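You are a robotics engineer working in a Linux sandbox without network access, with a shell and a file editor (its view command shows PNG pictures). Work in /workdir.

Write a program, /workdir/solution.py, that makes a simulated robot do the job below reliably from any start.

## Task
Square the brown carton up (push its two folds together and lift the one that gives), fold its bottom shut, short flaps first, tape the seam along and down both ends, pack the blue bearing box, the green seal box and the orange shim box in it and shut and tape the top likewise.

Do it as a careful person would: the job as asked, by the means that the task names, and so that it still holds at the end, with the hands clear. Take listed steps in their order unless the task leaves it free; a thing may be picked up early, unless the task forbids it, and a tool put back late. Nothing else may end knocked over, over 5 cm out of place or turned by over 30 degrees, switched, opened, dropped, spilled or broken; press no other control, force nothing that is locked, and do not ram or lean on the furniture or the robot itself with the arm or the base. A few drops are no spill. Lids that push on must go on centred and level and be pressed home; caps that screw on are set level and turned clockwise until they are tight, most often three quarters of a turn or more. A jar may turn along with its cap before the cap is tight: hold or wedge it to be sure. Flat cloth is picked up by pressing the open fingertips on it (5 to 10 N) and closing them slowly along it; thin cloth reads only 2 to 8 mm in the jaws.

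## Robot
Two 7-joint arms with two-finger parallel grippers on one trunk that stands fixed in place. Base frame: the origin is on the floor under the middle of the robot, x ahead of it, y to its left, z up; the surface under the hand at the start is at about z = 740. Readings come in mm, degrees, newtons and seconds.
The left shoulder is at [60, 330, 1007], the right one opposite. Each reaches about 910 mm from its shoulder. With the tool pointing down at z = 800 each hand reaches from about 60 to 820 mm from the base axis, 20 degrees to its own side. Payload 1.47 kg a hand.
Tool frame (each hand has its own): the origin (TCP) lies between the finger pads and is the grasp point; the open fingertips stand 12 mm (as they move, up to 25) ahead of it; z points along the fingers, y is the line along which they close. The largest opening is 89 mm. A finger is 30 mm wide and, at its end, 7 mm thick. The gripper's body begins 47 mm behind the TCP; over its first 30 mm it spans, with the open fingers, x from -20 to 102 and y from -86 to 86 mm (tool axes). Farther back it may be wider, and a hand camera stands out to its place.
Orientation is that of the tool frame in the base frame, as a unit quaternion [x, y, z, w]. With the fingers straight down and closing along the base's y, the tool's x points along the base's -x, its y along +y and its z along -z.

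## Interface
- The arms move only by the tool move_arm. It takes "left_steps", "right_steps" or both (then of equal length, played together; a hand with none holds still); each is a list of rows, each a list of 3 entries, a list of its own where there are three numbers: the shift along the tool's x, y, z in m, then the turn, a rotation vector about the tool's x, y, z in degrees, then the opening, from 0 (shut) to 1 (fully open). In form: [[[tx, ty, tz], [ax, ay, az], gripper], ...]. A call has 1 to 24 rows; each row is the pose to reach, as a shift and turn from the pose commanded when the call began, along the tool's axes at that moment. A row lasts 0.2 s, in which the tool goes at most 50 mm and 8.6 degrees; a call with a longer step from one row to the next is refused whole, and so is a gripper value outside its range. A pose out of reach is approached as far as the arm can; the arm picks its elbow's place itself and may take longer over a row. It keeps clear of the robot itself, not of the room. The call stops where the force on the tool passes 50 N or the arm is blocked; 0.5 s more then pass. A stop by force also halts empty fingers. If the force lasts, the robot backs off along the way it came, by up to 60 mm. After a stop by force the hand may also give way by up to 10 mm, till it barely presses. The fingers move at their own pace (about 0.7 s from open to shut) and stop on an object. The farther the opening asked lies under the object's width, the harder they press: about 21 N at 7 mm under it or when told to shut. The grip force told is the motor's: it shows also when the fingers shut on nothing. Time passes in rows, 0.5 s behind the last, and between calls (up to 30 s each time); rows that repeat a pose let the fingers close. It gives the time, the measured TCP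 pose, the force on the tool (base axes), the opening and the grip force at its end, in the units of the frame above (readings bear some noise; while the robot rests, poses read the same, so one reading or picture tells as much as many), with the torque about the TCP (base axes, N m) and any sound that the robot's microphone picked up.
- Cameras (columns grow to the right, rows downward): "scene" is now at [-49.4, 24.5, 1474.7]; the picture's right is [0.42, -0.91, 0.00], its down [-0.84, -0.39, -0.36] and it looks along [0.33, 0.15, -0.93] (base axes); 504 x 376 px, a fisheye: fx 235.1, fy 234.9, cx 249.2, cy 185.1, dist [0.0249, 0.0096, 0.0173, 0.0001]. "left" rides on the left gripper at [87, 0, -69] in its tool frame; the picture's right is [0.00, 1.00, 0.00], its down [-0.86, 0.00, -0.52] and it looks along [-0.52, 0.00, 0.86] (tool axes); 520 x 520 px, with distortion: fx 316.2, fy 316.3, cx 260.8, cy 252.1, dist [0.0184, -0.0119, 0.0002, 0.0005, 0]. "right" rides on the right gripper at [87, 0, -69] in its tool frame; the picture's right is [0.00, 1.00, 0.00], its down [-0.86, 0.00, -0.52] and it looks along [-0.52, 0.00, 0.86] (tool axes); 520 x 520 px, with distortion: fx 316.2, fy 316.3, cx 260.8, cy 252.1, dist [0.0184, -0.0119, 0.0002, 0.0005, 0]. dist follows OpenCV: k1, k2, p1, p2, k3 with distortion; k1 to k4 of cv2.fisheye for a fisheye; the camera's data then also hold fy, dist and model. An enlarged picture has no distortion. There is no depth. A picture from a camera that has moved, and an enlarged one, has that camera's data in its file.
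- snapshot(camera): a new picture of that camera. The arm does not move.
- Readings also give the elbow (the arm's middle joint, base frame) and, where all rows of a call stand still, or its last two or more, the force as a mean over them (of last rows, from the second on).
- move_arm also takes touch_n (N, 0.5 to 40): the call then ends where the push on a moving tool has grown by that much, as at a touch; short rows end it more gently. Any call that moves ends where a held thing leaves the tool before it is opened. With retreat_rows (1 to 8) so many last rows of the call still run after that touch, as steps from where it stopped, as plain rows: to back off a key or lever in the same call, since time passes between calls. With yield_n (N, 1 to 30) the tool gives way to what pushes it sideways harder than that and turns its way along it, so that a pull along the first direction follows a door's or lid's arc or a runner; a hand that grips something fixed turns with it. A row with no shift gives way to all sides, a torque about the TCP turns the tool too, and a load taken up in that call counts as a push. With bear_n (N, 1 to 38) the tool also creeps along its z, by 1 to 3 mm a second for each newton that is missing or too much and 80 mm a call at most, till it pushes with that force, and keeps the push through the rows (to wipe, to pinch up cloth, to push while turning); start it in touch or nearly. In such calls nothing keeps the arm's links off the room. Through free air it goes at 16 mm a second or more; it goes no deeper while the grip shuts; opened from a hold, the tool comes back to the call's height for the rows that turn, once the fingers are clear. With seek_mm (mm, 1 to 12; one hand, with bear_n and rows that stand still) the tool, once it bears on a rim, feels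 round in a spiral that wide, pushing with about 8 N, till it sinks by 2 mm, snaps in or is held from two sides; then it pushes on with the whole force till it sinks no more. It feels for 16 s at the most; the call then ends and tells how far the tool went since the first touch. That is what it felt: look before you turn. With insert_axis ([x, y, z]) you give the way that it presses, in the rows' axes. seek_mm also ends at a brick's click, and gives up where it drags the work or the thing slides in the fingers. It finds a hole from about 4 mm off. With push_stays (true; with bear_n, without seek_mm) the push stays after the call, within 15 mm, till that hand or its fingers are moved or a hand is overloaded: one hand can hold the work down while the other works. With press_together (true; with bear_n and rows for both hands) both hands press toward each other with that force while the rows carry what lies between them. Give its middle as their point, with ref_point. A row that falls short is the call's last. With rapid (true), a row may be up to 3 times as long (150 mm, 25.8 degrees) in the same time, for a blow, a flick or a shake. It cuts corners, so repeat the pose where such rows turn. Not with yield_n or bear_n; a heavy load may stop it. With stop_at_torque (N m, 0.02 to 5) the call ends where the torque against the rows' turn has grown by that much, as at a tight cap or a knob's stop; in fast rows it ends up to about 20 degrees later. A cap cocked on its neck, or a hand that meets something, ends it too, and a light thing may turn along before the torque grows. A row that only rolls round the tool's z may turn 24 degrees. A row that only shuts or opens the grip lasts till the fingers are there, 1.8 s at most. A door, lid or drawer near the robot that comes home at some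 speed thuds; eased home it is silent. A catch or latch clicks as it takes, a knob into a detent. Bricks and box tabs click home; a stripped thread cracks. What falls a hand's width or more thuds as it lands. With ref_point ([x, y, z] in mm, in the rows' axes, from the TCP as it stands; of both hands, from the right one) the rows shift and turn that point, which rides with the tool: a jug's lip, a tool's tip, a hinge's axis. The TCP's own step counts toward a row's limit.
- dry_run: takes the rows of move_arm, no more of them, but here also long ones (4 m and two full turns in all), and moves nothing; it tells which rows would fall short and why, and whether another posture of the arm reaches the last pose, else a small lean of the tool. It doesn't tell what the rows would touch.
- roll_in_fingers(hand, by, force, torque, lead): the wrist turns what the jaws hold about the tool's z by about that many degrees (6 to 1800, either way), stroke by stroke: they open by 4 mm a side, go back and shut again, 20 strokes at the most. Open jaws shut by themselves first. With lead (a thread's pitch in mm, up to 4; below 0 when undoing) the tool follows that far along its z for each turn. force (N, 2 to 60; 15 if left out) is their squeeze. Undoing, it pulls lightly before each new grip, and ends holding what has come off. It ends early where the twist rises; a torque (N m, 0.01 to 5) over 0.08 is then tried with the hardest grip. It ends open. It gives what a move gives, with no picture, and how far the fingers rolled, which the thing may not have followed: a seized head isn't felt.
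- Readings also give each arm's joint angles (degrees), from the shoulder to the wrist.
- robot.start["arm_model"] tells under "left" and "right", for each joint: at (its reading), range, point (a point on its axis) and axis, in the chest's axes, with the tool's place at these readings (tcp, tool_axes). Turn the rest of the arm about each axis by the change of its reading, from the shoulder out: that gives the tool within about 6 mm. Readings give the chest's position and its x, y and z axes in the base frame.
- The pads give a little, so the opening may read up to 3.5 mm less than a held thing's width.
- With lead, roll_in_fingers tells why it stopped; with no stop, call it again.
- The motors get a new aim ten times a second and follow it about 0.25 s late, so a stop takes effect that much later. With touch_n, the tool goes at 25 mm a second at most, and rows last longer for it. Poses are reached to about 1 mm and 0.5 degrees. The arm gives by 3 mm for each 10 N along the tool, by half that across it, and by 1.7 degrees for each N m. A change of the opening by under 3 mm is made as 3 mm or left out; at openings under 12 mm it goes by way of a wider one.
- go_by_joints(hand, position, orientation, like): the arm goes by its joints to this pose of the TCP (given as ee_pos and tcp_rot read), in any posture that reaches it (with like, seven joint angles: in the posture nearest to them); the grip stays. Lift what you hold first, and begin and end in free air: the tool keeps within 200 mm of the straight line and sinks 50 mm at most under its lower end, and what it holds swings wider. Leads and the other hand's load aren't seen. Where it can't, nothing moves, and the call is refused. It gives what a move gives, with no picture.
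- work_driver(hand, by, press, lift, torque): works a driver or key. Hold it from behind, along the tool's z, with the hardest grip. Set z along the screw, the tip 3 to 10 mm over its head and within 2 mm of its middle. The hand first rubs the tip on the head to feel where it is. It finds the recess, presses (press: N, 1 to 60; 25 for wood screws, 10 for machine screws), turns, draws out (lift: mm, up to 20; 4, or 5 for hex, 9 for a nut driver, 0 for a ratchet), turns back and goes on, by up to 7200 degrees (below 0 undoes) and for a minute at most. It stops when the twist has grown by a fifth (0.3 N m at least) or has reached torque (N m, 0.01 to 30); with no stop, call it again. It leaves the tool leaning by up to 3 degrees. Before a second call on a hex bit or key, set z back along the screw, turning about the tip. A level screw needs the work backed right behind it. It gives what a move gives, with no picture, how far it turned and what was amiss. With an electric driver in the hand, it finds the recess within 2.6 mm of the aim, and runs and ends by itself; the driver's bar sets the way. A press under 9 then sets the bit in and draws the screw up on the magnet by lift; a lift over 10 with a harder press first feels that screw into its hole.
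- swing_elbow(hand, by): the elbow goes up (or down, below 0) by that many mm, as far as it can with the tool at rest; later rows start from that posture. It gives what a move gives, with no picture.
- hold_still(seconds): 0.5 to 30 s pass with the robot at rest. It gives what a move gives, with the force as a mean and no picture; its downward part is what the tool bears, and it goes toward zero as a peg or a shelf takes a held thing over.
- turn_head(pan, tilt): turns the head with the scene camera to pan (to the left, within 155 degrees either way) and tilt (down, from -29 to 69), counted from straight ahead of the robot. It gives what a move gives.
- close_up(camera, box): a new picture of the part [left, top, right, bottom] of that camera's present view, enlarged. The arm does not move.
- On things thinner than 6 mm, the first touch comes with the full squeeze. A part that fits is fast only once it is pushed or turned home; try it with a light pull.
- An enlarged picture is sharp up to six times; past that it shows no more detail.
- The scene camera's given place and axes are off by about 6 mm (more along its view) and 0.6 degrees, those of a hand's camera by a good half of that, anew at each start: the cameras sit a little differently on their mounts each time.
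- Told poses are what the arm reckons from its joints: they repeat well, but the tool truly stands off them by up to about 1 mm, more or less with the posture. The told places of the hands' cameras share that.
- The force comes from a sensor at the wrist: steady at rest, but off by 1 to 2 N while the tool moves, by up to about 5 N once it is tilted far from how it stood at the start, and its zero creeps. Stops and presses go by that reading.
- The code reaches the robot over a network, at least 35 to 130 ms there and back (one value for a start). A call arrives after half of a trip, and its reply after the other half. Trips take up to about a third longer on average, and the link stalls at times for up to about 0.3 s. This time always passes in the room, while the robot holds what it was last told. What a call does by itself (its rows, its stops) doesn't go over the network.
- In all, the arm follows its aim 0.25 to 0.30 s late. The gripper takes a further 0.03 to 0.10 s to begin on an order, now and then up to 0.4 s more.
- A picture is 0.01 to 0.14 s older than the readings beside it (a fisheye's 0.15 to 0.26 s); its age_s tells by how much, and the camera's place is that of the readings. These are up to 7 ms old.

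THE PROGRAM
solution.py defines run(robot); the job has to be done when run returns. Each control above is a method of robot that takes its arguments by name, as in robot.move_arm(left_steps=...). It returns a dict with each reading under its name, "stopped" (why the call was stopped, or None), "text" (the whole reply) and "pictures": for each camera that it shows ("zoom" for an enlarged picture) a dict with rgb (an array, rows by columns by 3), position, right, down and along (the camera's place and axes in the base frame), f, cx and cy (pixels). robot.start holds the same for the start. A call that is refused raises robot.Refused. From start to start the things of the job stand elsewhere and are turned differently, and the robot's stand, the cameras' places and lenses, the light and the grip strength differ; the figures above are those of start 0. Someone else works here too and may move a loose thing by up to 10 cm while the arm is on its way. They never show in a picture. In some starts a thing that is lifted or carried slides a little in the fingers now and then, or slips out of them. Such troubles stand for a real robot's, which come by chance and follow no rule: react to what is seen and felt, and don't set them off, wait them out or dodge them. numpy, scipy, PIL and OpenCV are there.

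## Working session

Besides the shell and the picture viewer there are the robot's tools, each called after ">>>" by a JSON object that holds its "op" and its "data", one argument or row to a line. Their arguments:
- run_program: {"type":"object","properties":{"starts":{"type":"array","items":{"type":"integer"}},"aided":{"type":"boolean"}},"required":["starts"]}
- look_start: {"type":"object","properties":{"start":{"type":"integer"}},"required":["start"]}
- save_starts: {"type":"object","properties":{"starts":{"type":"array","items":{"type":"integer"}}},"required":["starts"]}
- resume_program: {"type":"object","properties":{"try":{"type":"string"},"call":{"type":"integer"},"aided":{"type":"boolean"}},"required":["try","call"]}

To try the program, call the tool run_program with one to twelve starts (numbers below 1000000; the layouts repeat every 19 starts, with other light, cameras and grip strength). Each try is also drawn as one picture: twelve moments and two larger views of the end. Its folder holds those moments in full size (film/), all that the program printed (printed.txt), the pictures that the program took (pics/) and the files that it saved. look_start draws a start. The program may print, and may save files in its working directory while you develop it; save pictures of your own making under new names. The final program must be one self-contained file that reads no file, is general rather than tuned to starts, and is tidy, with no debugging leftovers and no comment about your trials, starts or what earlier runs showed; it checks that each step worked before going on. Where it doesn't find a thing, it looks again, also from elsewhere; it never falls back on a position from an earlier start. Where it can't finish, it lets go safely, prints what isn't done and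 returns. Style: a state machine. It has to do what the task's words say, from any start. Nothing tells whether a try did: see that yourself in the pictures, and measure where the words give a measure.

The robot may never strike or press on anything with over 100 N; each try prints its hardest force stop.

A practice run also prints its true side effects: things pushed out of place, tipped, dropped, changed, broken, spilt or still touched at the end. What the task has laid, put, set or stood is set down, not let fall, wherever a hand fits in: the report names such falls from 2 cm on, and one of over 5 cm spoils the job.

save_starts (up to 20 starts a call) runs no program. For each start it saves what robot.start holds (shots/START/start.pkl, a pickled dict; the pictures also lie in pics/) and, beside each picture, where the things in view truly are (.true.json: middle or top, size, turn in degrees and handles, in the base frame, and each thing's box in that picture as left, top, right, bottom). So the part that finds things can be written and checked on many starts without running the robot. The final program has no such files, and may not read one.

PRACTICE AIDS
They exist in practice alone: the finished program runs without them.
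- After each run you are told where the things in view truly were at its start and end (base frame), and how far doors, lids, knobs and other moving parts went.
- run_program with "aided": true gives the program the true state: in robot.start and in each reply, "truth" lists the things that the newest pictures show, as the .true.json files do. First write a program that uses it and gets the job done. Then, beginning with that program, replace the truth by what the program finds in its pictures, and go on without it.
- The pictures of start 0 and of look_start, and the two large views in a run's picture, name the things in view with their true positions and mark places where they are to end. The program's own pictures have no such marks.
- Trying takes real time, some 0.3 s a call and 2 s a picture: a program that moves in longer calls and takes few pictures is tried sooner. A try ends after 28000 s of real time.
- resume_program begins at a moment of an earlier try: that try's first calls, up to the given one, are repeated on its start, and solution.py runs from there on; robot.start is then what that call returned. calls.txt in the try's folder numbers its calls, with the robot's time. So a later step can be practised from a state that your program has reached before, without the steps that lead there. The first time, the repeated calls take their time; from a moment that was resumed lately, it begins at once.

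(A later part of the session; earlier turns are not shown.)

>>> {"op": "run_program", "data": {
  "starts": [0,1,3,4,9,10,12,15],
  "aided": true
}}

```text
start 0: the program ran to its end; ended at 552 s after 269 calls; force stops 0; side effects: none; picture: runs/054_start0/film.png
truly, at the start (base frame, mm): brown carton middle [600.0, -51.0, 742.0], turned -120.0 degrees; blue bearing box middle [419.0, 307.0, 758.0], turned -114.0 degrees; brown carton inside top [564.0, -30.0, 818.0], turned -120.0 degrees; green seal box middle [444.0, 88.0, 750.0], turned 119.0 degrees; orange shim box middle [585.0, 159.0, 752.0], turned -59.0 degrees; brown carton back top flap middle [600.0, -224.0, 751.0], turned to 0.0 degrees (shut 90.0, open 0.0); brown carton back wall middle [526.0, -181.0, 751.0], turned to 178.0 degrees (shut 90.0, open 0.0); brown carton front top flap middle [675.0, -94.0, 742.0], turned to 0.0 degrees (shut 90.0, open 0.0); brown carton back bottom flap middle [451.0, -137.0, 751.0], turned to 0.0 degrees (shut 90.0, open 0.0); brown carton left top flap middle [689.0, -61.0, 748.0], turned to 0.0 degrees (shut 90.0, open 0.0); red tape gun middle [505.0, -498.0, 769.0], turned 15.0 degrees; brown carton left wall middle [618.0, -20.0, 748.0], turned to 2.0 degrees (shut 90.0, open 0.0); brown carton front bottom flap middle [526.0, -8.0, 742.0], turned to 0.0 degrees (shut 90.0, open 0.0); brown carton left bottom flap middle [546.0, 21.0, 748.0], turned to 0.0 degrees (shut 90.0, open 0.0); carton leaflet middle [903.0, -39.0, 873.0], turned -87.0 degrees
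truly, at the end (base frame, mm): brown carton middle [422.0, -52.0, 864.0], turned -58.0 degrees; blue bearing box middle [419.0, 307.0, 758.0], turned -114.0 degrees; brown carton inside top [487.0, -12.0, 906.0], turned -58.0 degrees; green seal box middle [540.0, 330.0, 750.0], turned 0.0 degrees; orange shim box middle [561.0, 240.0, 752.0], turned 180.0 degrees; red tape gun middle [602.0, -521.0, 769.0], turned 13.0 degrees; brown carton left bottom flap middle [448.0, 47.0, 908.0], turned to 90.7 degrees (shut 90.0, open 0.0); brown carton left wall middle [429.0, 81.0, 864.0], turned to 87.5 degrees (shut 90.0, open 0.0); brown carton back bottom flap middle [530.0, 8.0, 935.0], turned to 53.3 degrees (shut 90.0, open 0.0); brown carton front bottom flap middle [448.0, -36.0, 935.0], turned to 53.3 degrees (shut 90.0, open 0.0); ear plug case middle [520.0, -890.0, 750.0], turned -80.0 degrees; brown carton back wall middle [555.0, 24.0, 864.0], turned to 92.5 degrees (shut 90.0, open 0.0); hand cream tin middle [600.0, -890.0, 752.0], turned -90.0 degrees; brown carton left top flap middle [429.0, 81.0, 782.0], turned to -0.0 degrees (shut 90.0, open 0.0); brown carton right bottom flap middle [529.0, -76.0, 907.0], turned to 91.2 degrees (shut 90.0, open 0.0); yellow tray middle [377.0, -914.0, 752.0], turned -103.0 degrees
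truly, parts that move: brown carton back top flap turns from 90 (shut) to 0 (open) degrees: 0 at the start, 0 to 1.1 on the way, 0.7 at the end; brown carton back wall turns from 90 (shut) to 0 (open) degrees: 178 at the start, 45.7 to 178 on the way, 92.5 at the end; brown carton front top flap turns from 90 (shut) to 0 (open) degrees: 0 at the start, -0.2 to 0.7 on the way, 0.7 at the end; brown carton back bottom flap turns from 90 (shut) to 0 (open) degrees: 0 at the start, 0 to 90.4 on the way, 53.3 at the end; brown carton left top flap turns from 90 (shut) to 0 (open) degrees: 0 at the start, 0 to 0 on the way, -0 at the end; brown carton left wall turns from 90 (shut) to 0 (open) degrees: 2 at the start, 2 to 134.3 on the way, 87.5 at the end; brown carton front bottom flap turns from 90 (shut) to 0 (open) degrees: 0 at the start, 0 to 90.4 on the way, 53.3 at the end; brown carton left bottom flap turns from 90 (shut) to 0 (open) degrees: 0 at the start, 0 to 149.6 on the way, 90.7 at the end
park_gun: a pose was out of reach
letting go: a pose was out of reach
letting go: a pose was out of reach
letting go: a pose was out of reach
park_gun: a pose was out of reach
letting go: a pose was out of reach
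letting go: a pose was out of reach
letting go: a pose was out of reach
park_gun: a pose was out of reach
letting go: a pose was out of reach
letting go: a pose was out of reach
letting go: a pose was out of reach
park_gun: a pose was out of reach
letting go: a pose was out of reach
letting go: a pose was out of reach
letting go: a pose was out of reach
park_gun: a pose was out of reach
letting go: a pose was out of reach
letting go: a pose was out of reach
letting go: a pose was out of reach
park_gun: a pose was out of reach
letting go: a pose was out of reach
letting go: a pose was out of reach
letting go: a pose was out of reach
park_gun: a pose was out of reach
letting go: a pose was out of reach
letting go: a pose was out of reach
letting go: a pose was out of reach
stuck park_gun

start 1: the program ran to its end; ended at 659 s after 296 calls; force stops 0; side effects: none; picture: runs/054_start1/film.png
truly, at the start (base frame, mm): brown carton middle [505.0, 18.0, 742.0], turned -107.0 degrees; blue bearing box middle [410.0, 292.0, 758.0], turned 84.0 degrees; brown carton inside top [465.0, 31.0, 818.0], turned -107.0 degrees; green seal box middle [500.0, 332.0, 750.0], turned -115.0 degrees; orange shim box middle [577.0, 206.0, 752.0], turned 119.0 degrees; brown carton back bottom flap middle [379.0, -100.0, 751.0], turned to 0.0 degrees (shut 90.0, open 0.0); brown carton back wall middle [462.0, -125.0, 751.0], turned to 178.0 degrees (shut 90.0, open 0.0); brown carton front bottom flap middle [423.0, 43.0, 742.0], turned to 0.0 degrees (shut 90.0, open 0.0); brown carton back top flap middle [544.0, -150.0, 751.0], turned to 0.0 degrees (shut 90.0, open 0.0); brown carton left bottom flap middle [436.0, 76.0, 748.0], turned to 0.0 degrees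 (shut 90.0, open 0.0); brown carton left wall middle [515.0, 52.0, 748.0], turned to 2.0 degrees (shut 90.0, open 0.0); brown carton front top flap middle [588.0, -7.0, 742.0], turned to 0.0 degrees (shut 90.0, open 0.0); brown carton left top flap middle [594.0, 28.0, 748.0], turned to 0.0 degrees (shut 90.0, open 0.0); red tape gun middle [583.0, -304.0, 769.0], turned 20.0 degrees
truly, at the end (base frame, mm): brown carton middle [421.0, -53.0, 864.0], turned -58.0 degrees; blue bearing box middle [410.0, 292.0, 758.0], turned 84.0 degrees; brown carton inside top [486.0, -12.0, 906.0], turned -58.0 degrees; green seal box middle [500.0, 332.0, 750.0], turned -115.0 degrees; orange shim box middle [577.0, 206.0, 752.0], turned 119.0 degrees; brown carton right wall middle [546.0, -110.0, 864.0], turned to 88.0 degrees (shut 90.0, open 0.0); red tape gun middle [616.0, -170.0, 827.0], turned 40.0 degrees; brown carton right bottom flap middle [527.0, -77.0, 908.0], turned to 90.1 degrees (shut 90.0, open 0.0); brown carton right top flap middle [545.0, -109.0, 782.0], turned to 1.4 degrees (shut 90.0, open 0.0); brown carton back bottom flap middle [528.0, 7.0, 935.0], turned to 53.3 degrees (shut 90.0, open 0.0); brown carton front bottom flap middle [447.0, -37.0, 935.0], turned to 53.3 degrees (shut 90.0, open 0.0); brown carton left bottom flap middle [448.0, 48.0, 908.0], turned to 90.9 degrees (shut 90.0, open 0.0); brown carton back wall middle [554.0, 23.0, 864.0], turned to 92.0 degrees (shut 90.0, open 0.0); brown carton left wall middle [429.0, 81.0, 864.0], turned to 88.0 degrees (shut 90.0, open 0.0); brown carton back top flap middle [554.0, 23.0, 778.0], turned to 0.8 degrees (shut 90.0, open 0.0); brown carton front top flap middle [421.0, -52.0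, 778.0], turned to 1.1 degrees (shut 90.0, open 0.0)
truly, parts that move: brown carton back bottom flap turns from 90 (shut) to 0 (open) degrees: 0 at the start, 0 to 90.3 on the way, 53.3 at the end; brown carton back wall turns from 90 (shut) to 0 (open) degrees: 178 at the start, 45.1 to 178 on the way, 92 at the end; brown carton front bottom flap turns from 90 (shut) to 0 (open) degrees: 0 at the start, 0 to 90.3 on the way, 53.3 at the end; brown carton back top flap turns from 90 (shut) to 0 (open) degrees: 0 at the start, 0 to 1.1 on the way, 0.8 at the end; brown carton left bottom flap turns from 90 (shut) to 0 (open) degrees: 0 at the start, 0 to 150.3 on the way, 90.9 at the end; brown carton left wall turns from 90 (shut) to 0 (open) degrees: 2 at the start, 2 to 134.9 on the way, 88 at the end; brown carton front top flap turns from 90 (shut) to 0 (open) degrees: 0 at the start, 0 to 1.4 on the way, 1.1 at the end; brown carton left top flap turns from 90 (shut) to 0 (open) degrees: 0 at the start, 0 to 0 on the way, -0 at the end
park_gun: a pose was out of reach
park_gun: a hand met something on its way
park_gun: a hand met something on its way
park_gun: a hand met something on its way
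park_gun: a hand met something on its way
park_gun: a hand met something on its way
park_gun: a hand met something on its way
park_gun: a hand met something on its way
stuck park_gun

start 3: the program ran to its end; ended at 784 s after 374 calls; force stops 0; side effects: none; picture: runs/054_start3/film.png
truly, at the start (base frame, mm): brown carton middle [564.0, 4.0, 742.0], turned -98.0 degrees; blue bearing box middle [443.0, 229.0, 758.0], turned -41.0 degrees; brown carton inside top [523.0, 10.0, 818.0], turned -98.0 degrees; green seal box middle [569.0, 328.0, 750.0], turned -156.0 degrees; orange shim box middle [713.0, 203.0, 752.0], turned -141.0 degrees; brown carton back bottom flap middle [459.0, -133.0, 751.0], turned to 0.0 degrees (shut 90.0, open 0.0); brown carton back wall middle [545.0, -144.0, 751.0], turned to 178.0 degrees (shut 90.0, open 0.0); brown carton front bottom flap middle [479.0, 16.0, 742.0], turned to 0.0 degrees (shut 90.0, open 0.0); brown carton left bottom flap middle [487.0, 50.0, 748.0], turned to 0.0 degrees (shut 90.0, open 0.0); brown carton left wall middle [569.0, 39.0, 748.0], turned to 2.0 degrees (shut 90.0, open 0.0); brown carton back top flap middle [630.0, -156.0, 751.0], turned to 0.0 degrees (shut 90.0, open 0.0); brown carton front top flap middle [650.0, -7.0, 742.0], turned to 0.0 degrees (shut 90.0, open 0.0); brown carton left top flap middle [651.0, 28.0, 748.0], turned to 0.0 degrees (shut 90.0, open 0.0); red tape gun middle [512.0, -388.0, 769.0], turned 34.0 degrees
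truly, at the end (base frame, mm): brown carton middle [421.0, -54.0, 864.0], turned -57.0 degrees; blue bearing box middle [443.0, 229.0, 758.0], turned -41.0 degrees; brown carton inside top [486.0, -13.0, 906.0], turned -57.0 degrees; green seal box middle [569.0, 328.0, 750.0], turned -156.0 degrees; orange shim box middle [713.0, 203.0, 752.0], turned -141.0 degrees; red tape gun middle [626.0, -275.0, 817.0], turned 119.0 degrees; brown carton left bottom flap middle [446.0, 46.0, 907.0], turned to 92.1 degrees (shut 90.0, open 0.0); brown carton left wall middle [427.0, 79.0, 864.0], turned to 87.4 degrees (shut 90.0, open 0.0); brown carton back bottom flap middle [528.0, 7.0, 935.0], turned to 53.3 degrees (shut 90.0, open 0.0); brown carton right wall middle [548.0, -109.0, 864.0], turned to 87.4 degrees (shut 90.0, open 0.0); brown carton front bottom flap middle [447.0, -38.0, 935.0], turned to 53.3 degrees (shut 90.0, open 0.0); brown carton back wall middle [554.0, 23.0, 864.0], turned to 92.6 degrees (shut 90.0, open 0.0); brown carton right bottom flap middle [529.0, -76.0, 908.0], turned to 90.5 degrees (shut 90.0, open 0.0); brown carton left top flap middle [427.0, 79.0, 782.0], turned to -0.0 degrees (shut 90.0, open 0.0); brown carton right top flap middle [548.0, -109.0, 782.0], turned to 0.4 degrees (shut 90.0, open 0.0); brown carton back top flap middle [553.0, 23.0, 778.0], turned to 1.0 degrees (shut 90.0, open 0.0)
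truly, parts that move: brown carton back bottom flap turns from 90 (shut) to 0 (open) degrees: 0 at the start, 0 to 90.4 on the way, 53.3 at the end; brown carton back wall turns from 90 (shut) to 0 (open) degrees: 178 at the start, 45.7 to 178 on the way, 92.6 at the end; brown carton front bottom flap turns from 90 (shut) to 0 (open) degrees: 0 at the start, 0 to 90.4 on the way, 53.3 at the end; brown carton left bottom flap turns from 90 (shut) to 0 (open) degrees: 0 at the start, 0 to 152.3 on the way, 92.1 at the end; brown carton left wall turns from 90 (shut) to 0 (open) degrees: 2 at the start, 2 to 134.3 on the way, 87.4 at the end; brown carton back top flap turns from 90 (shut) to 0 (open) degrees: 0 at the start, 0 to 1.5 on the way, 1 at the end; brown carton front top flap turns from 90 (shut) to 0 (open) degrees: 0 at the start, 0 to 1.2 on the way, 1.1 at the end; brown carton left top flap turns from 90 (shut) to 0 (open) degrees: 0 at the start, 0 to 0 on the way, -0 at the end
park_gun: the fingers did not close on the tape gun
park_gun: the fingers did not close on the tape gun
park_gun: the fingers did not close on the tape gun
park_gun: the fingers did not close on the tape gun
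park_gun: the fingers did not close on the tape gun
park_gun: the fingers did not close on the tape gun
park_gun: the fingers did not close on the tape gun
stuck park_gun

start 4: the program ran to its end; ended at 770 s after 398 calls; force stops 0; side effects: none; picture: runs/054_start4/film.png
truly, at the start (base frame, mm): brown carton middle [544.0, 38.0, 742.0], turned -91.0 degrees; blue bearing box middle [386.0, 246.0, 758.0], turned -25.0 degrees; brown carton inside top [502.0, 39.0, 818.0], turned -91.0 degrees; green seal box middle [575.0, 293.0, 750.0], turned 99.0 degrees; orange shim box middle [679.0, 225.0, 752.0], turned -179.0 degrees; brown carton back bottom flap middle [454.0, -110.0, 751.0], turned to 0.0 degrees (shut 90.0, open 0.0); brown carton back wall middle [541.0, -112.0, 751.0], turned to 178.0 degrees (shut 90.0, open 0.0); brown carton front bottom flap middle [458.0, 40.0, 742.0], turned to 0.0 degrees (shut 90.0, open 0.0); brown carton left bottom flap middle [462.0, 75.0, 748.0], turned to 0.0 degrees (shut 90.0, open 0.0); brown carton left wall middle [545.0, 73.0, 748.0], turned to 2.0 degrees (shut 90.0, open 0.0); brown carton back top flap middle [627.0, -114.0, 751.0], turned to 0.0 degrees (shut 90.0, open 0.0); brown carton front top flap middle [630.0, 36.0, 742.0], turned to 0.0 degrees (shut 90.0, open 0.0); brown carton left top flap middle [627.0, 71.0, 748.0], turned to 0.0 degrees (shut 90.0, open 0.0); red tape gun middle [542.0, -341.0, 769.0], turned 6.0 degrees
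truly, at the end (base frame, mm): brown carton middle [421.0, -54.0, 864.0], turned -57.0 degrees; blue bearing box middle [386.0, 246.0, 758.0], turned -25.0 degrees; brown carton inside top [486.0, -13.0, 906.0], turned -57.0 degrees; green seal box middle [575.0, 293.0, 750.0], turned 99.0 degrees; orange shim box middle [679.0, 225.0, 752.0], turned -179.0 degrees; red tape gun middle [604.0, -526.0, 769.0], turned 10.0 degrees; brown carton left bottom flap middle [446.0, 46.0, 908.0], turned to 89.9 degrees (shut 90.0, open 0.0); brown carton left wall middle [427.0, 79.0, 864.0], turned to 87.7 degrees (shut 90.0, open 0.0); ear plug case middle [520.0, -840.0, 750.0], turned -80.0 degrees; brown carton back bottom flap middle [528.0, 7.0, 935.0], turned to 53.3 degrees (shut 90.0, open 0.0); hand cream tin middle [600.0, -840.0, 752.0], turned -90.0 degrees; yellow tray middle [385.0, -820.0, 752.0], turned -90.0 degrees; brown carton front bottom flap middle [447.0, -38.0, 935.0], turned to 53.3 degrees (shut 90.0, open 0.0); brown carton back wall middle [553.0, 23.0, 864.0], turned to 92.3 degrees (shut 90.0, open 0.0); brown carton left top flap middle [427.0, 79.0, 782.0], turned to -0.0 degrees (shut 90.0, open 0.0); brown carton right bottom flap middle [528.0, -77.0, 908.0], turned to 90.2 degrees (shut 90.0, open 0.0)
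truly, parts that move: brown carton back bottom flap turns from 90 (shut) to 0 (open) degrees: 0 at the start, 0 to 90.3 on the way, 53.3 at the end; brown carton back wall turns from 90 (shut) to 0 (open) degrees: 178 at the start, 45.4 to 178 on the way, 92.3 at the end; brown carton front bottom flap turns from 90 (shut) to 0 (open) degrees: 0 at the start, 0 to 90.3 on the way, 53.3 at the end; brown carton left bottom flap turns from 90 (shut) to 0 (open) degrees: 0 at the start, 0 to 148.3 on the way, 89.9 at the end; brown carton left wall turns from 90 (shut) to 0 (open) degrees: 2 at the start, 2 to 134.6 on the way, 87.7 at the end; brown carton back top flap turns from 90 (shut) to 0 (open) degrees: 0 at the start, 0 to 1.5 on the way, 1.2 at the end; brown carton front top flap turns from 90 (shut) to 0 (open) degrees: 0 at the start, 0 to 1.1 on the way, 0.8 at the end; brown carton left top flap turns from 90 (shut) to 0 (open) degrees: 0 at the start, 0 to 0 on the way, -0 at the end
park_gun: a pose was out of reach
letting go: a pose was out of reach
letting go: a pose was out of reach
letting go: a pose was out of reach
park_gun: a pose was out of reach
letting go: a pose was out of reach
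letting go: a pose was out of reach
letting go: a pose was out of reach
park_gun: a pose was out of reach
letting go: a pose was out of reach
letting go: a pose was out of reach
letting go: a pose was out of reach
park_gun: a pose was out of reach
letting go: a pose was out of reach
letting go: a pose was out of reach
letting go: a pose was out of reach
park_gun: a pose was out of reach
letting go: a pose was out of reach
letting go: a pose was out of reach
letting go: a pose was out of reach
park_gun: a pose was out of reach
letting go: a pose was out of reach
letting go: a pose was out of reach
letting go: a pose was out of reach
park_gun: a pose was out of reach
letting go: a pose was out of reach
letting go: a pose was out of reach
letting go: a pose was out of reach
stuck park_gun

start 9: the program ran to its end; ended at 251 s after 127 calls; force stops 0; side effects: none; picture: runs/054_start9/film.png
truly, at the start (base frame, mm): brown carton middle [456.0, -63.0, 742.0], turned -10.0 degrees; blue bearing box middle [387.0, 248.0, 758.0], turned -105.0 degrees; brown carton inside top [449.0, -104.0, 818.0], turned -10.0 degrees; green seal box middle [553.0, 281.0, 750.0], turned 39.0 degrees; orange shim box middle [668.0, 219.0, 752.0], turned 30.0 degrees; brown carton left bottom flap middle [407.0, -138.0, 748.0], turned to 0.0 degrees (shut 90.0, open 0.0); brown carton front bottom flap middle [441.0, -148.0, 742.0], turned to 0.0 degrees (shut 90.0, open 0.0); brown carton left wall middle [421.0, -57.0, 748.0], turned to 2.0 degrees (shut 90.0, open 0.0); brown carton back bottom flap middle [589.0, -173.0, 751.0], turned to 0.0 degrees (shut 90.0, open 0.0); brown carton back wall middle [604.0, -88.0, 751.0], turned to 178.0 degrees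 (shut 90.0, open 0.0); brown carton left top flap middle [435.0, 24.0, 748.0], turned to 0.0 degrees (shut 90.0, open 0.0); brown carton front top flap middle [470.0, 22.0, 742.0], turned to 0.0 degrees (shut 90.0, open 0.0); brown carton back top flap middle [618.0, -3.0, 751.0], turned to 0.0 degrees (shut 90.0, open 0.0); red tape gun middle [571.0, -485.0, 769.0], turned -1.0 degrees
truly, at the end (base frame, mm): brown carton middle [456.0, -37.0, 864.0], turned -86.0 degrees; blue bearing box middle [387.0, 248.0, 758.0], turned -105.0 degrees; brown carton inside top [532.0, -31.0, 906.0], turned -86.0 degrees; green seal box middle [553.0, 281.0, 750.0], turned 39.0 degrees; orange shim box middle [668.0, 219.0, 752.0], turned 30.0 degrees; brown carton right bottom flap middle [538.0, -106.0, 907.0], turned to 91.3 degrees (shut 90.0, open 0.0); brown carton right wall middle [541.0, -144.0, 864.0], turned to 89.2 degrees (shut 90.0, open 0.0); brown carton back bottom flap middle [609.0, -28.0, 950.0], turned to 0.4 degrees (shut 90.0, open 0.0); brown carton front bottom flap middle [456.0, -37.0, 950.0], turned to 0.1 degrees (shut 90.0, open 0.0); brown carton right top flap middle [540.0, -144.0, 782.0], turned to -0.0 degrees (shut 90.0, open 0.0); brown carton back wall middle [609.0, -28.0, 864.0], turned to 90.8 degrees (shut 90.0, open 0.0); brown carton left bottom flap middle [527.0, 41.0, 907.0], turned to 91.5 degrees (shut 90.0, open 0.0); red tape gun middle [590.0, -482.0, 769.0], turned 60.0 degrees; brown carton front top flap middle [456.0, -37.0, 778.0], turned to 1.0 degrees (shut 90.0, open 0.0); brown carton back top flap middle [609.0, -28.0, 778.0], turned to 0.8 degrees (shut 90.0, open 0.0); brown carton left wall middle [524.0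, 79.0, 864.0], turned to 89.2 degrees (shut 90.0, open 0.0)
truly, parts that move: brown carton left bottom flap turns from 90 (shut) to 0 (open) degrees: 0 at the start, 0 to 150.5 on the way, 91.5 at the end; brown carton front bottom flap turns from 90 (shut) to 0 (open) degrees: 0 at the start, 0 to 0.1 on the way, 0.1 at the end; brown carton left wall turns from 90 (shut) to 0 (open) degrees: 2 at the start, 2 to 134.9 on the way, 89.2 at the end; brown carton back bottom flap turns from 90 (shut) to 0 (open) degrees: 0 at the start, 0 to 0.6 on the way, 0.4 at the end; brown carton back wall turns from 90 (shut) to 0 (open) degrees: 178 at the start, 45.1 to 178 on the way, 90.8 at the end; brown carton left top flap turns from 90 (shut) to 0 (open) degrees: 0 at the start, 0 to 0.4 on the way, 0.3 at the end; brown carton front top flap turns from 90 (shut) to 0 (open) degrees: 0 at the start, 0 to 1 on the way, 1 at the end; brown carton back top flap turns from 90 (shut) to 0 (open) degrees: 0 at the start, 0 to 1.2 on the way, 0.8 at the end
stand: stopped in row 14 (left hand): the arm was blocked (hand on something outside); the commanded pose is now the measured one
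letting go: stopped in row 3 (left hand): the arm was blocked (forearm on something outside); the commanded pose is now the measured one
fold_long: the left arm has no posture for the way
fold_long: the left arm has no posture for the way
fold_long: the left arm has no posture for the way
fold_long: the left arm has no posture for the way
fold_long: the left arm has no posture for the way
fold_long: the left arm has no posture for the way
fold_long: the left arm has no posture for the way
stuck early

start 10: the program ran to its end; ended at 463 s after 265 calls; force stops 0; side effects: none; picture: runs/054_start10/film.png
truly, at the start (base frame, mm): blue bearing box middle [468.0, 260.0, 758.0], turned -16.0 degrees; brown carton inside top [625.0, 14.0, 818.0], turned -175.0 degrees; green seal box middle [560.0, 262.0, 750.0], turned -2.0 degrees; orange shim box middle [446.0, 172.0, 752.0], turned -180.0 degrees; brown carton back top flap middle [487.0, -127.0, 751.0], turned to 0.0 degrees (shut 90.0, open 0.0); brown carton right top flap middle [452.0, -126.0, 744.0], turned to -0.0 degrees (shut 90.0, open 0.0); brown carton back wall middle [480.0, -41.0, 751.0], turned to 178.0 degrees (shut 90.0, open 0.0); brown carton right wall middle [444.0, -44.0, 744.0], turned to 2.0 degrees (shut 90.0, open 0.0); brown carton right bottom flap middle [438.0, 39.0, 744.0], turned to -0.0 degrees (shut 90.0, open 0.0); brown carton back bottom flap middle [472.0, 45.0, 751.0], turned to 0.0 degrees (shut 90.0, open 0.0); brown carton front top flap middle [636.0, -114.0, 742.0], turned to 0.0 degrees (shut 90.0, open 0.0); brown carton left top flap middle [671.0, -107.0, 748.0], turned to 0.0 degrees (shut 90.0, open 0.0); brown carton left wall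 middle [664.0, -25.0, 748.0], turned to 2.0 degrees (shut 90.0, open 0.0); brown carton front bottom flap middle [622.0, 58.0, 742.0], turned to 0.0 degrees (shut 90.0, open 0.0); brown carton left bottom flap middle [657.0, 57.0, 748.0], turned to 0.0 degrees (shut 90.0, open 0.0); red tape gun middle [564.0, -451.0, 769.0], turned 10.0 degrees
truly, at the end (base frame, mm): brown carton middle [422.0, -53.0, 864.0], turned -57.0 degrees; blue bearing box middle [468.0, 260.0, 758.0], turned -16.0 degrees; brown carton inside top [487.0, -12.0, 906.0], turned -57.0 degrees; green seal box middle [560.0, 262.0, 750.0], turned -2.0 degrees; orange shim box middle [550.0, 361.0, 752.0], turned -90.0 degrees; red tape gun middle [596.0, -440.0, 769.0], turned 107.0 degrees; brown carton left bottom flap middle [448.0, 47.0, 907.0], turned to 91.3 degrees (shut 90.0, open 0.0); brown carton left wall middle [429.0, 80.0, 864.0], turned to 87.4 degrees (shut 90.0, open 0.0); brown carton back bottom flap middle [529.0, 8.0, 935.0], turned to 53.3 degrees (shut 90.0, open 0.0); brown carton front bottom flap middle [448.0, -36.0, 935.0], turned to 53.3 degrees (shut 90.0, open 0.0); brown carton back wall middle [555.0, 24.0, 864.0], turned to 92.6 degrees (shut 90.0, open 0.0); brown carton left top flap middle [429.0, 80.0, 782.0], turned to 0.0 degrees (shut 90.0, open 0.0); brown carton right wall middle [549.0, -109.0, 864.0], turned to 87.4 degrees (shut 90.0, open 0.0); brown carton right bottom flap middle [530.0, -76.0, 908.0], turned to 90.7 degrees (shut 90.0, open 0.0); brown carton back top flap middle [555.0, 24.0, 778.0], turned to 0.8 degrees (shut 90.0, open 0.0); carton leaflet middle [919.0, -115.0, 873.0], turned -90.0 degrees
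truly, parts that move: brown carton back top flap turns from 90 (shut) to 0 (open) degrees: 0 at the start, 0 to 1 on the way, 0.8 at the end; brown carton right top flap turns from 90 (shut) to 0 (open) degrees: -0 at the start, -0.5 to -0 on the way, -0.5 at the end; brown carton back wall turns from 90 (shut) to 0 (open) degrees: 178 at the start, 45.6 to 178 on the way, 92.6 at the end; brown carton right wall turns from 90 (shut) to 0 (open) degrees: 2 at the start, 2 to 134.4 on the way, 87.4 at the end; brown carton right bottom flap turns from 90 (shut) to 0 (open) degrees: -0 at the start, -0.1 to 149.9 on the way, 90.7 at the end; brown carton back bottom flap turns from 90 (shut) to 0 (open) degrees: 0 at the start, 0 to 90.4 on the way, 53.3 at the end; brown carton front top flap turns from 90 (shut) to 0 (open) degrees: 0 at the start, 0 to 1.1 on the way, 1 at the end; brown carton left top flap turns from 90 (shut) to 0 (open) degrees: 0 at the start, 0 to 0 on the way, 0 at the end
clear: the fingers did not close on the orange box
clear: what the left hand held has slipped out
park_gun: a pose was out of reach
letting go: a pose was out of reach
letting go: a pose was out of reach
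letting go: a pose was out of reach
park_gun: a pose was out of reach
letting go: a pose was out of reach
letting go: a pose was out of reach
letting go: a pose was out of reach
park_gun: a pose was out of reach
letting go: a pose was out of reach
letting go: a pose was out of reach
letting go: a pose was out of reach
park_gun: a pose was out of reach
letting go: a pose was out of reach
letting go: a pose was out of reach
letting go: a pose was out of reach
park_gun: a pose was out of reach
letting go: a pose was out of reach
letting go: a pose was out of reach
letting go: a pose was out of reach
park_gun: a pose was out of reach
letting go: a pose was out of reach
letting go: a pose was out of reach
letting go: a pose was out of reach
park_gun: a pose was out of reach
letting go: a pose was out of reach
letting go: a pose was out of reach
letting go: a pose was out of reach
stuck park_gun

start 12: the program ran to its end; ended at 329 s after 169 calls; force stops 0; side effects: none; picture: runs/054_start12/film.png
truly, at the start (base frame, mm): brown carton middle [534.0, -51.0, 742.0], turned -95.0 degrees; blue bearing box middle [511.0, 130.0, 758.0], turned 89.0 degrees; brown carton inside top [492.0, -48.0, 818.0], turned -95.0 degrees; green seal box middle [433.0, 217.0, 750.0], turned 10.0 degrees; orange shim box middle [718.0, 233.0, 752.0], turned 6.0 degrees; brown carton back bottom flap middle [435.0, -193.0, 751.0], turned to 0.0 degrees (shut 90.0, open 0.0); brown carton back wall middle [521.0, -201.0, 751.0], turned to 178.0 degrees (shut 90.0, open 0.0); brown carton front bottom flap middle [448.0, -44.0, 742.0], turned to 0.0 degrees (shut 90.0, open 0.0); brown carton left bottom flap middle [455.0, -9.0, 748.0], turned to 0.0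 degrees (shut 90.0, open 0.0); brown carton back top flap middle [607.0, -208.0, 751.0], turned to 0.0 degrees (shut 90.0, open 0.0); brown carton left wall middle [537.0, -17.0, 748.0], turned to 2.0 degrees (shut 90.0, open 0.0); brown carton front top flap middle [620.0, -59.0, 742.0], turned to 0.0 degrees (shut 90.0, open 0.0); brown carton left top flap middle [620.0, -24.0, 748.0], turned to 0.0 degrees (shut 90.0, open 0.0); red tape gun middle [617.0, -420.0, 769.0], turned -11.0 degrees
truly, at the end (base frame, mm): brown carton middle [421.0, -52.0, 864.0], turned -58.0 degrees; blue bearing box middle [559.0, 240.0, 758.0], turned 90.0 degrees; brown carton inside top [487.0, -11.0, 906.0], turned -58.0 degrees; green seal box middle [433.0, 217.0, 750.0], turned 10.0 degrees; orange shim box middle [718.0, 233.0, 752.0], turned 6.0 degrees; red tape gun middle [606.0, -527.0, 769.0], turned 6.0 degrees; brown carton left bottom flap middle [448.0, 48.0, 908.0], turned to 91.0 degrees (shut 90.0, open 0.0); brown carton left wall middle [429.0, 82.0, 864.0], turned to 88.0 degrees (shut 90.0, open 0.0); brown carton back bottom flap middle [529.0, 9.0, 935.0], turned to 53.3 degrees (shut 90.0, open 0.0); brown carton front bottom flap middle [447.0, -36.0, 935.0], turned to 53.3 degrees (shut 90.0, open 0.0); brown carton back wall middle [555.0, 25.0, 864.0], turned to 92.0 degrees (shut 90.0, open 0.0); yellow tray middle [435.0, -870.0, 752.0], turned -90.0 degrees; ear plug case middle [570.0, -890.0, 750.0], turned -80.0 degrees; brown carton left top flap middle [429.0, 82.0, 782.0], turned to 0.0 degrees (shut 90.0, open 0.0); hand cream tin middle [650.0, -890.0, 752.0], turned -90.0 degrees; brown carton right bottom flap middle [528.0, -76.0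, 908.0], turned to 90.7 degrees (shut 90.0, open 0.0)
truly, parts that move: brown carton back bottom flap turns from 90 (shut) to 0 (open) degrees: 0 at the start, 0 to 90.4 on the way, 53.3 at the end; brown carton back wall turns from 90 (shut) to 0 (open) degrees: 178 at the start, 45.1 to 178 on the way, 92 at the end; brown carton front bottom flap turns from 90 (shut) to 0 (open) degrees: 0 at the start, 0 to 90.4 on the way, 53.3 at the end; brown carton left bottom flap turns from 90 (shut) to 0 (open) degrees: 0 at the start, 0 to 150.1 on the way, 91 at the end; brown carton back top flap turns from 90 (shut) to 0 (open) degrees: 0 at the start, 0 to 1.2 on the way, 0.7 at the end; brown carton left wall turns from 90 (shut) to 0 (open) degrees: 2 at the start, 2 to 134.9 on the way, 88 at the end; brown carton front top flap turns from 90 (shut) to 0 (open) degrees: 0 at the start, 0 to 1.1 on the way, 1.1 at the end; brown carton left top flap turns from 90 (shut) to 0 (open) degrees: 0 at the start, 0 to 0 on the way, 0 at the end
park_gun: a pose was out of reach
letting go: a pose was out of reach
letting go: a pose was out of reach
letting go: a pose was out of reach
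park_gun: a pose was out of reach
letting go: a pose was out of reach
letting go: a pose was out of reach
letting go: a pose was out of reach
park_gun: a pose was out of reach
letting go: a pose was out of reach
letting go: a pose was out of reach
letting go: a pose was out of reach
park_gun: a pose was out of reach
letting go: a pose was out of reach
letting go: a pose was out of reach
letting go: a pose was out of reach
park_gun: a pose was out of reach
letting go: a pose was out of reach
letting go: a pose was out of reach
letting go: a pose was out of reach
park_gun: a pose was out of reach
letting go: a pose was out of reach
letting go: a pose was out of reach
letting go: a pose was out of reach
park_gun: a pose was out of reach
letting go: a pose was out of reach
letting go: a pose was out of reach
letting go: a pose was out of reach
stuck park_gun

start 15: the program ran to its end; ended at 320 s after 169 calls; force stops 0; side effects: none; picture: runs/054_start15/film.png
truly, at the start (base frame, mm): brown carton middle [377.0, -39.0, 742.0], turned -58.0 degrees; blue bearing box middle [345.0, 159.0, 758.0], turned -159.0 degrees; brown carton inside top [341.0, -61.0, 818.0], turned -58.0 degrees; green seal box middle [335.0, 287.0, 750.0], turned -83.0 degrees; orange shim box middle [518.0, 276.0, 752.0], turned -87.0 degrees; brown carton left wall middle [358.0, -9.0, 748.0], turned to 2.0 degrees (shut 90.0, open 0.0); brown carton left bottom flap middle [289.0, -53.0, 748.0], turned to 0.0 degrees (shut 90.0, open 0.0); brown carton front bottom flap middle [304.0, -85.0, 742.0], turned to 0.0 degrees (shut 90.0, open 0.0); brown carton back wall middle [456.0, -166.0, 751.0], turned to 178.0 degrees (shut 90.0, open 0.0); brown carton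 left top flap middle [428.0, 34.0, 748.0], turned to 0.0 degrees (shut 90.0, open 0.0); brown carton back bottom flap middle [383.0, -212.0, 751.0], turned to 0.0 degrees (shut 90.0, open 0.0); brown carton front top flap middle [450.0, 6.0, 742.0], turned to 0.0 degrees (shut 90.0, open 0.0); brown carton back top flap middle [530.0, -121.0, 751.0], turned to 0.0 degrees (shut 90.0, open 0.0); carton leaflet middle [725.0, -113.0, 873.0], turned -90.0 degrees
truly, at the end (base frame, mm): brown carton middle [399.0, -54.0, 864.0], turned -58.0 degrees; blue bearing box middle [610.0, 230.0, 758.0], turned -180.0 degrees; brown carton inside top [464.0, -13.0, 906.0], turned -58.0 degrees; green seal box middle [335.0, 287.0, 750.0], turned -83.0 degrees; orange shim box middle [518.0, 276.0, 752.0], turned -87.0 degrees; red tape gun middle [597.0, -528.0, 769.0], turned 5.0 degrees; brown carton left bottom flap middle [426.0, 47.0, 908.0], turned to 91.0 degrees (shut 90.0, open 0.0); brown carton left wall middle [407.0, 80.0, 864.0], turned to 88.4 degrees (shut 90.0, open 0.0); brown carton back bottom flap middle [506.0, 7.0, 935.0], turned to 53.3 degrees (shut 90.0, open 0.0); brown carton front bottom flap middle [425.0, -38.0, 935.0], turned to 53.3 degrees (shut 90.0, open 0.0); brown carton back wall middle [532.0, 23.0, 864.0], turned to 91.6 degrees (shut 90.0, open 0.0); brown carton left top flap middle [407.0, 80.0, 782.0], turned to 0.2 degrees (shut 90.0, open 0.0); hand cream tin middle [550.0, -890.0, 752.0], turned -90.0 degrees; ear plug case middle [470.0, -890.0, 750.0], turned -80.0 degrees; brown carton right bottom flap middle [505.0, -77.0, 907.0], turned to 91.4 degrees (shut 90.0, open 0.0); yellow tray middle [335.0, -870.0, 752.0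], turned -90.0 degrees
truly, parts that move: brown carton left wall turns from 90 (shut) to 0 (open) degrees: 2 at the start, 2 to 134.4 on the way, 88.4 at the end; brown carton left bottom flap turns from 90 (shut) to 0 (open) degrees: 0 at the start, 0 to 150 on the way, 91 at the end; brown carton front bottom flap turns from 90 (shut) to 0 (open) degrees: 0 at the start, 0 to 90.4 on the way, 53.3 at the end; brown carton back wall turns from 90 (shut) to 0 (open) degrees: 178 at the start, 45.6 to 178 on the way, 91.6 at the end; brown carton left top flap turns from 90 (shut) to 0 (open) degrees: 0 at the start, 0 to 0.3 on the way, 0.2 at the end; brown carton back bottom flap turns from 90 (shut) to 0 (open) degrees: 0 at the start, 0 to 90.4 on the way, 53.3 at the end; brown carton front top flap turns from 90 (shut) to 0 (open) degrees: 0 at the start, -0.1 to 0.8 on the way, 0.4 at the end; brown carton back top flap turns from 90 (shut) to 0 (open) degrees: 0 at the start, -0.2 to 1.2 on the way, 0.8 at the end
park_gun: a pose was out of reach
letting go: a pose was out of reach
letting go: a pose was out of reach
letting go: a pose was out of reach
park_gun: a pose was out of reach
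letting go: a pose was out of reach
letting go: a pose was out of reach
letting go: a pose was out of reach
park_gun: a pose was out of reach
letting go: a pose was out of reach
letting go: a pose was out of reach
letting go: a pose was out of reach
park_gun: a pose was out of reach
letting go: a pose was out of reach
letting go: a pose was out of reach
letting go: a pose was out of reach
park_gun: a pose was out of reach
letting go: a pose was out of reach
letting go: a pose was out of reach
letting go: a pose was out of reach
park_gun: a pose was out of reach
letting go: a pose was out of reach
letting go: a pose was out of reach
letting go: a pose was out of reach
park_gun: a pose was out of reach
letting go: a pose was out of reach
letting go: a pose was out of reach
letting go: a pose was out of reach
stuck park_gun
```

```bash
cd /workdir; ls; wc -l src/*.py dev/*.py; ls runs | tail -30
```

```text
__pycache__
dev
pics
runs
shots
solution.py
src
start0
   396 src/a_base.py
   131 src/b_view.py
   218 src/c_sight.py
   270 src/d_poses.py
   754 src/e_job.py
    13 dev/build.py
    40 dev/cam.py
    19 dev/e1.py
    15 dev/e2.py
    36 dev/e3.py
     3 dev/ed.py
   113 dev/fake.py
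    11 dev/film.py
    16 dev/fl.py
    55 dev/gun.py
    28 dev/gun2.py
    34 dev/kin.py
    11 dev/lay.py
    10 dev/lg.py
   101 dev/lib0.py
    62 dev/lib1.py
     1 dev/model.py
    48 dev/off.py
    33 dev/p0.py
    33 dev/p1.py
    15 dev/p2.py
    25 dev/pic.py
    60 dev/sq.py
     7 dev/st.py
     6 dev/sv.py
    11 dev/t.py
    26 dev/t10.py
    18 dev/t11.py
    38 dev/t12.py
     8 dev/t13.py
    20 dev/t2.py
    42 dev/t3.py
    32 dev/t4.py
    31 dev/t5.py
    30 dev/t6.py
     8 dev/t7.py
    36 dev/t8.py
    17 dev/t9.py
    16 dev/tile.py
    36 dev/tp.py
    70 dev/wrap.py
    34 dev/x_drops.py
    17 dev/x_slip.py
    25 dev/z_survey.py
  3079 total
050_start9
051_start18
052_start13
052_start14
052_start15
052_start18
052_start2
052_start6
052_start7
052_start8
053_start38
053_start39
053_start41
053_start42
053_start43
053_start47
053_start48
053_start49
053_start50
053_start51
053_start54
053_start55
054_start0
054_start1
054_start10
054_start12
054_start15
054_start3
054_start4
054_start9
```

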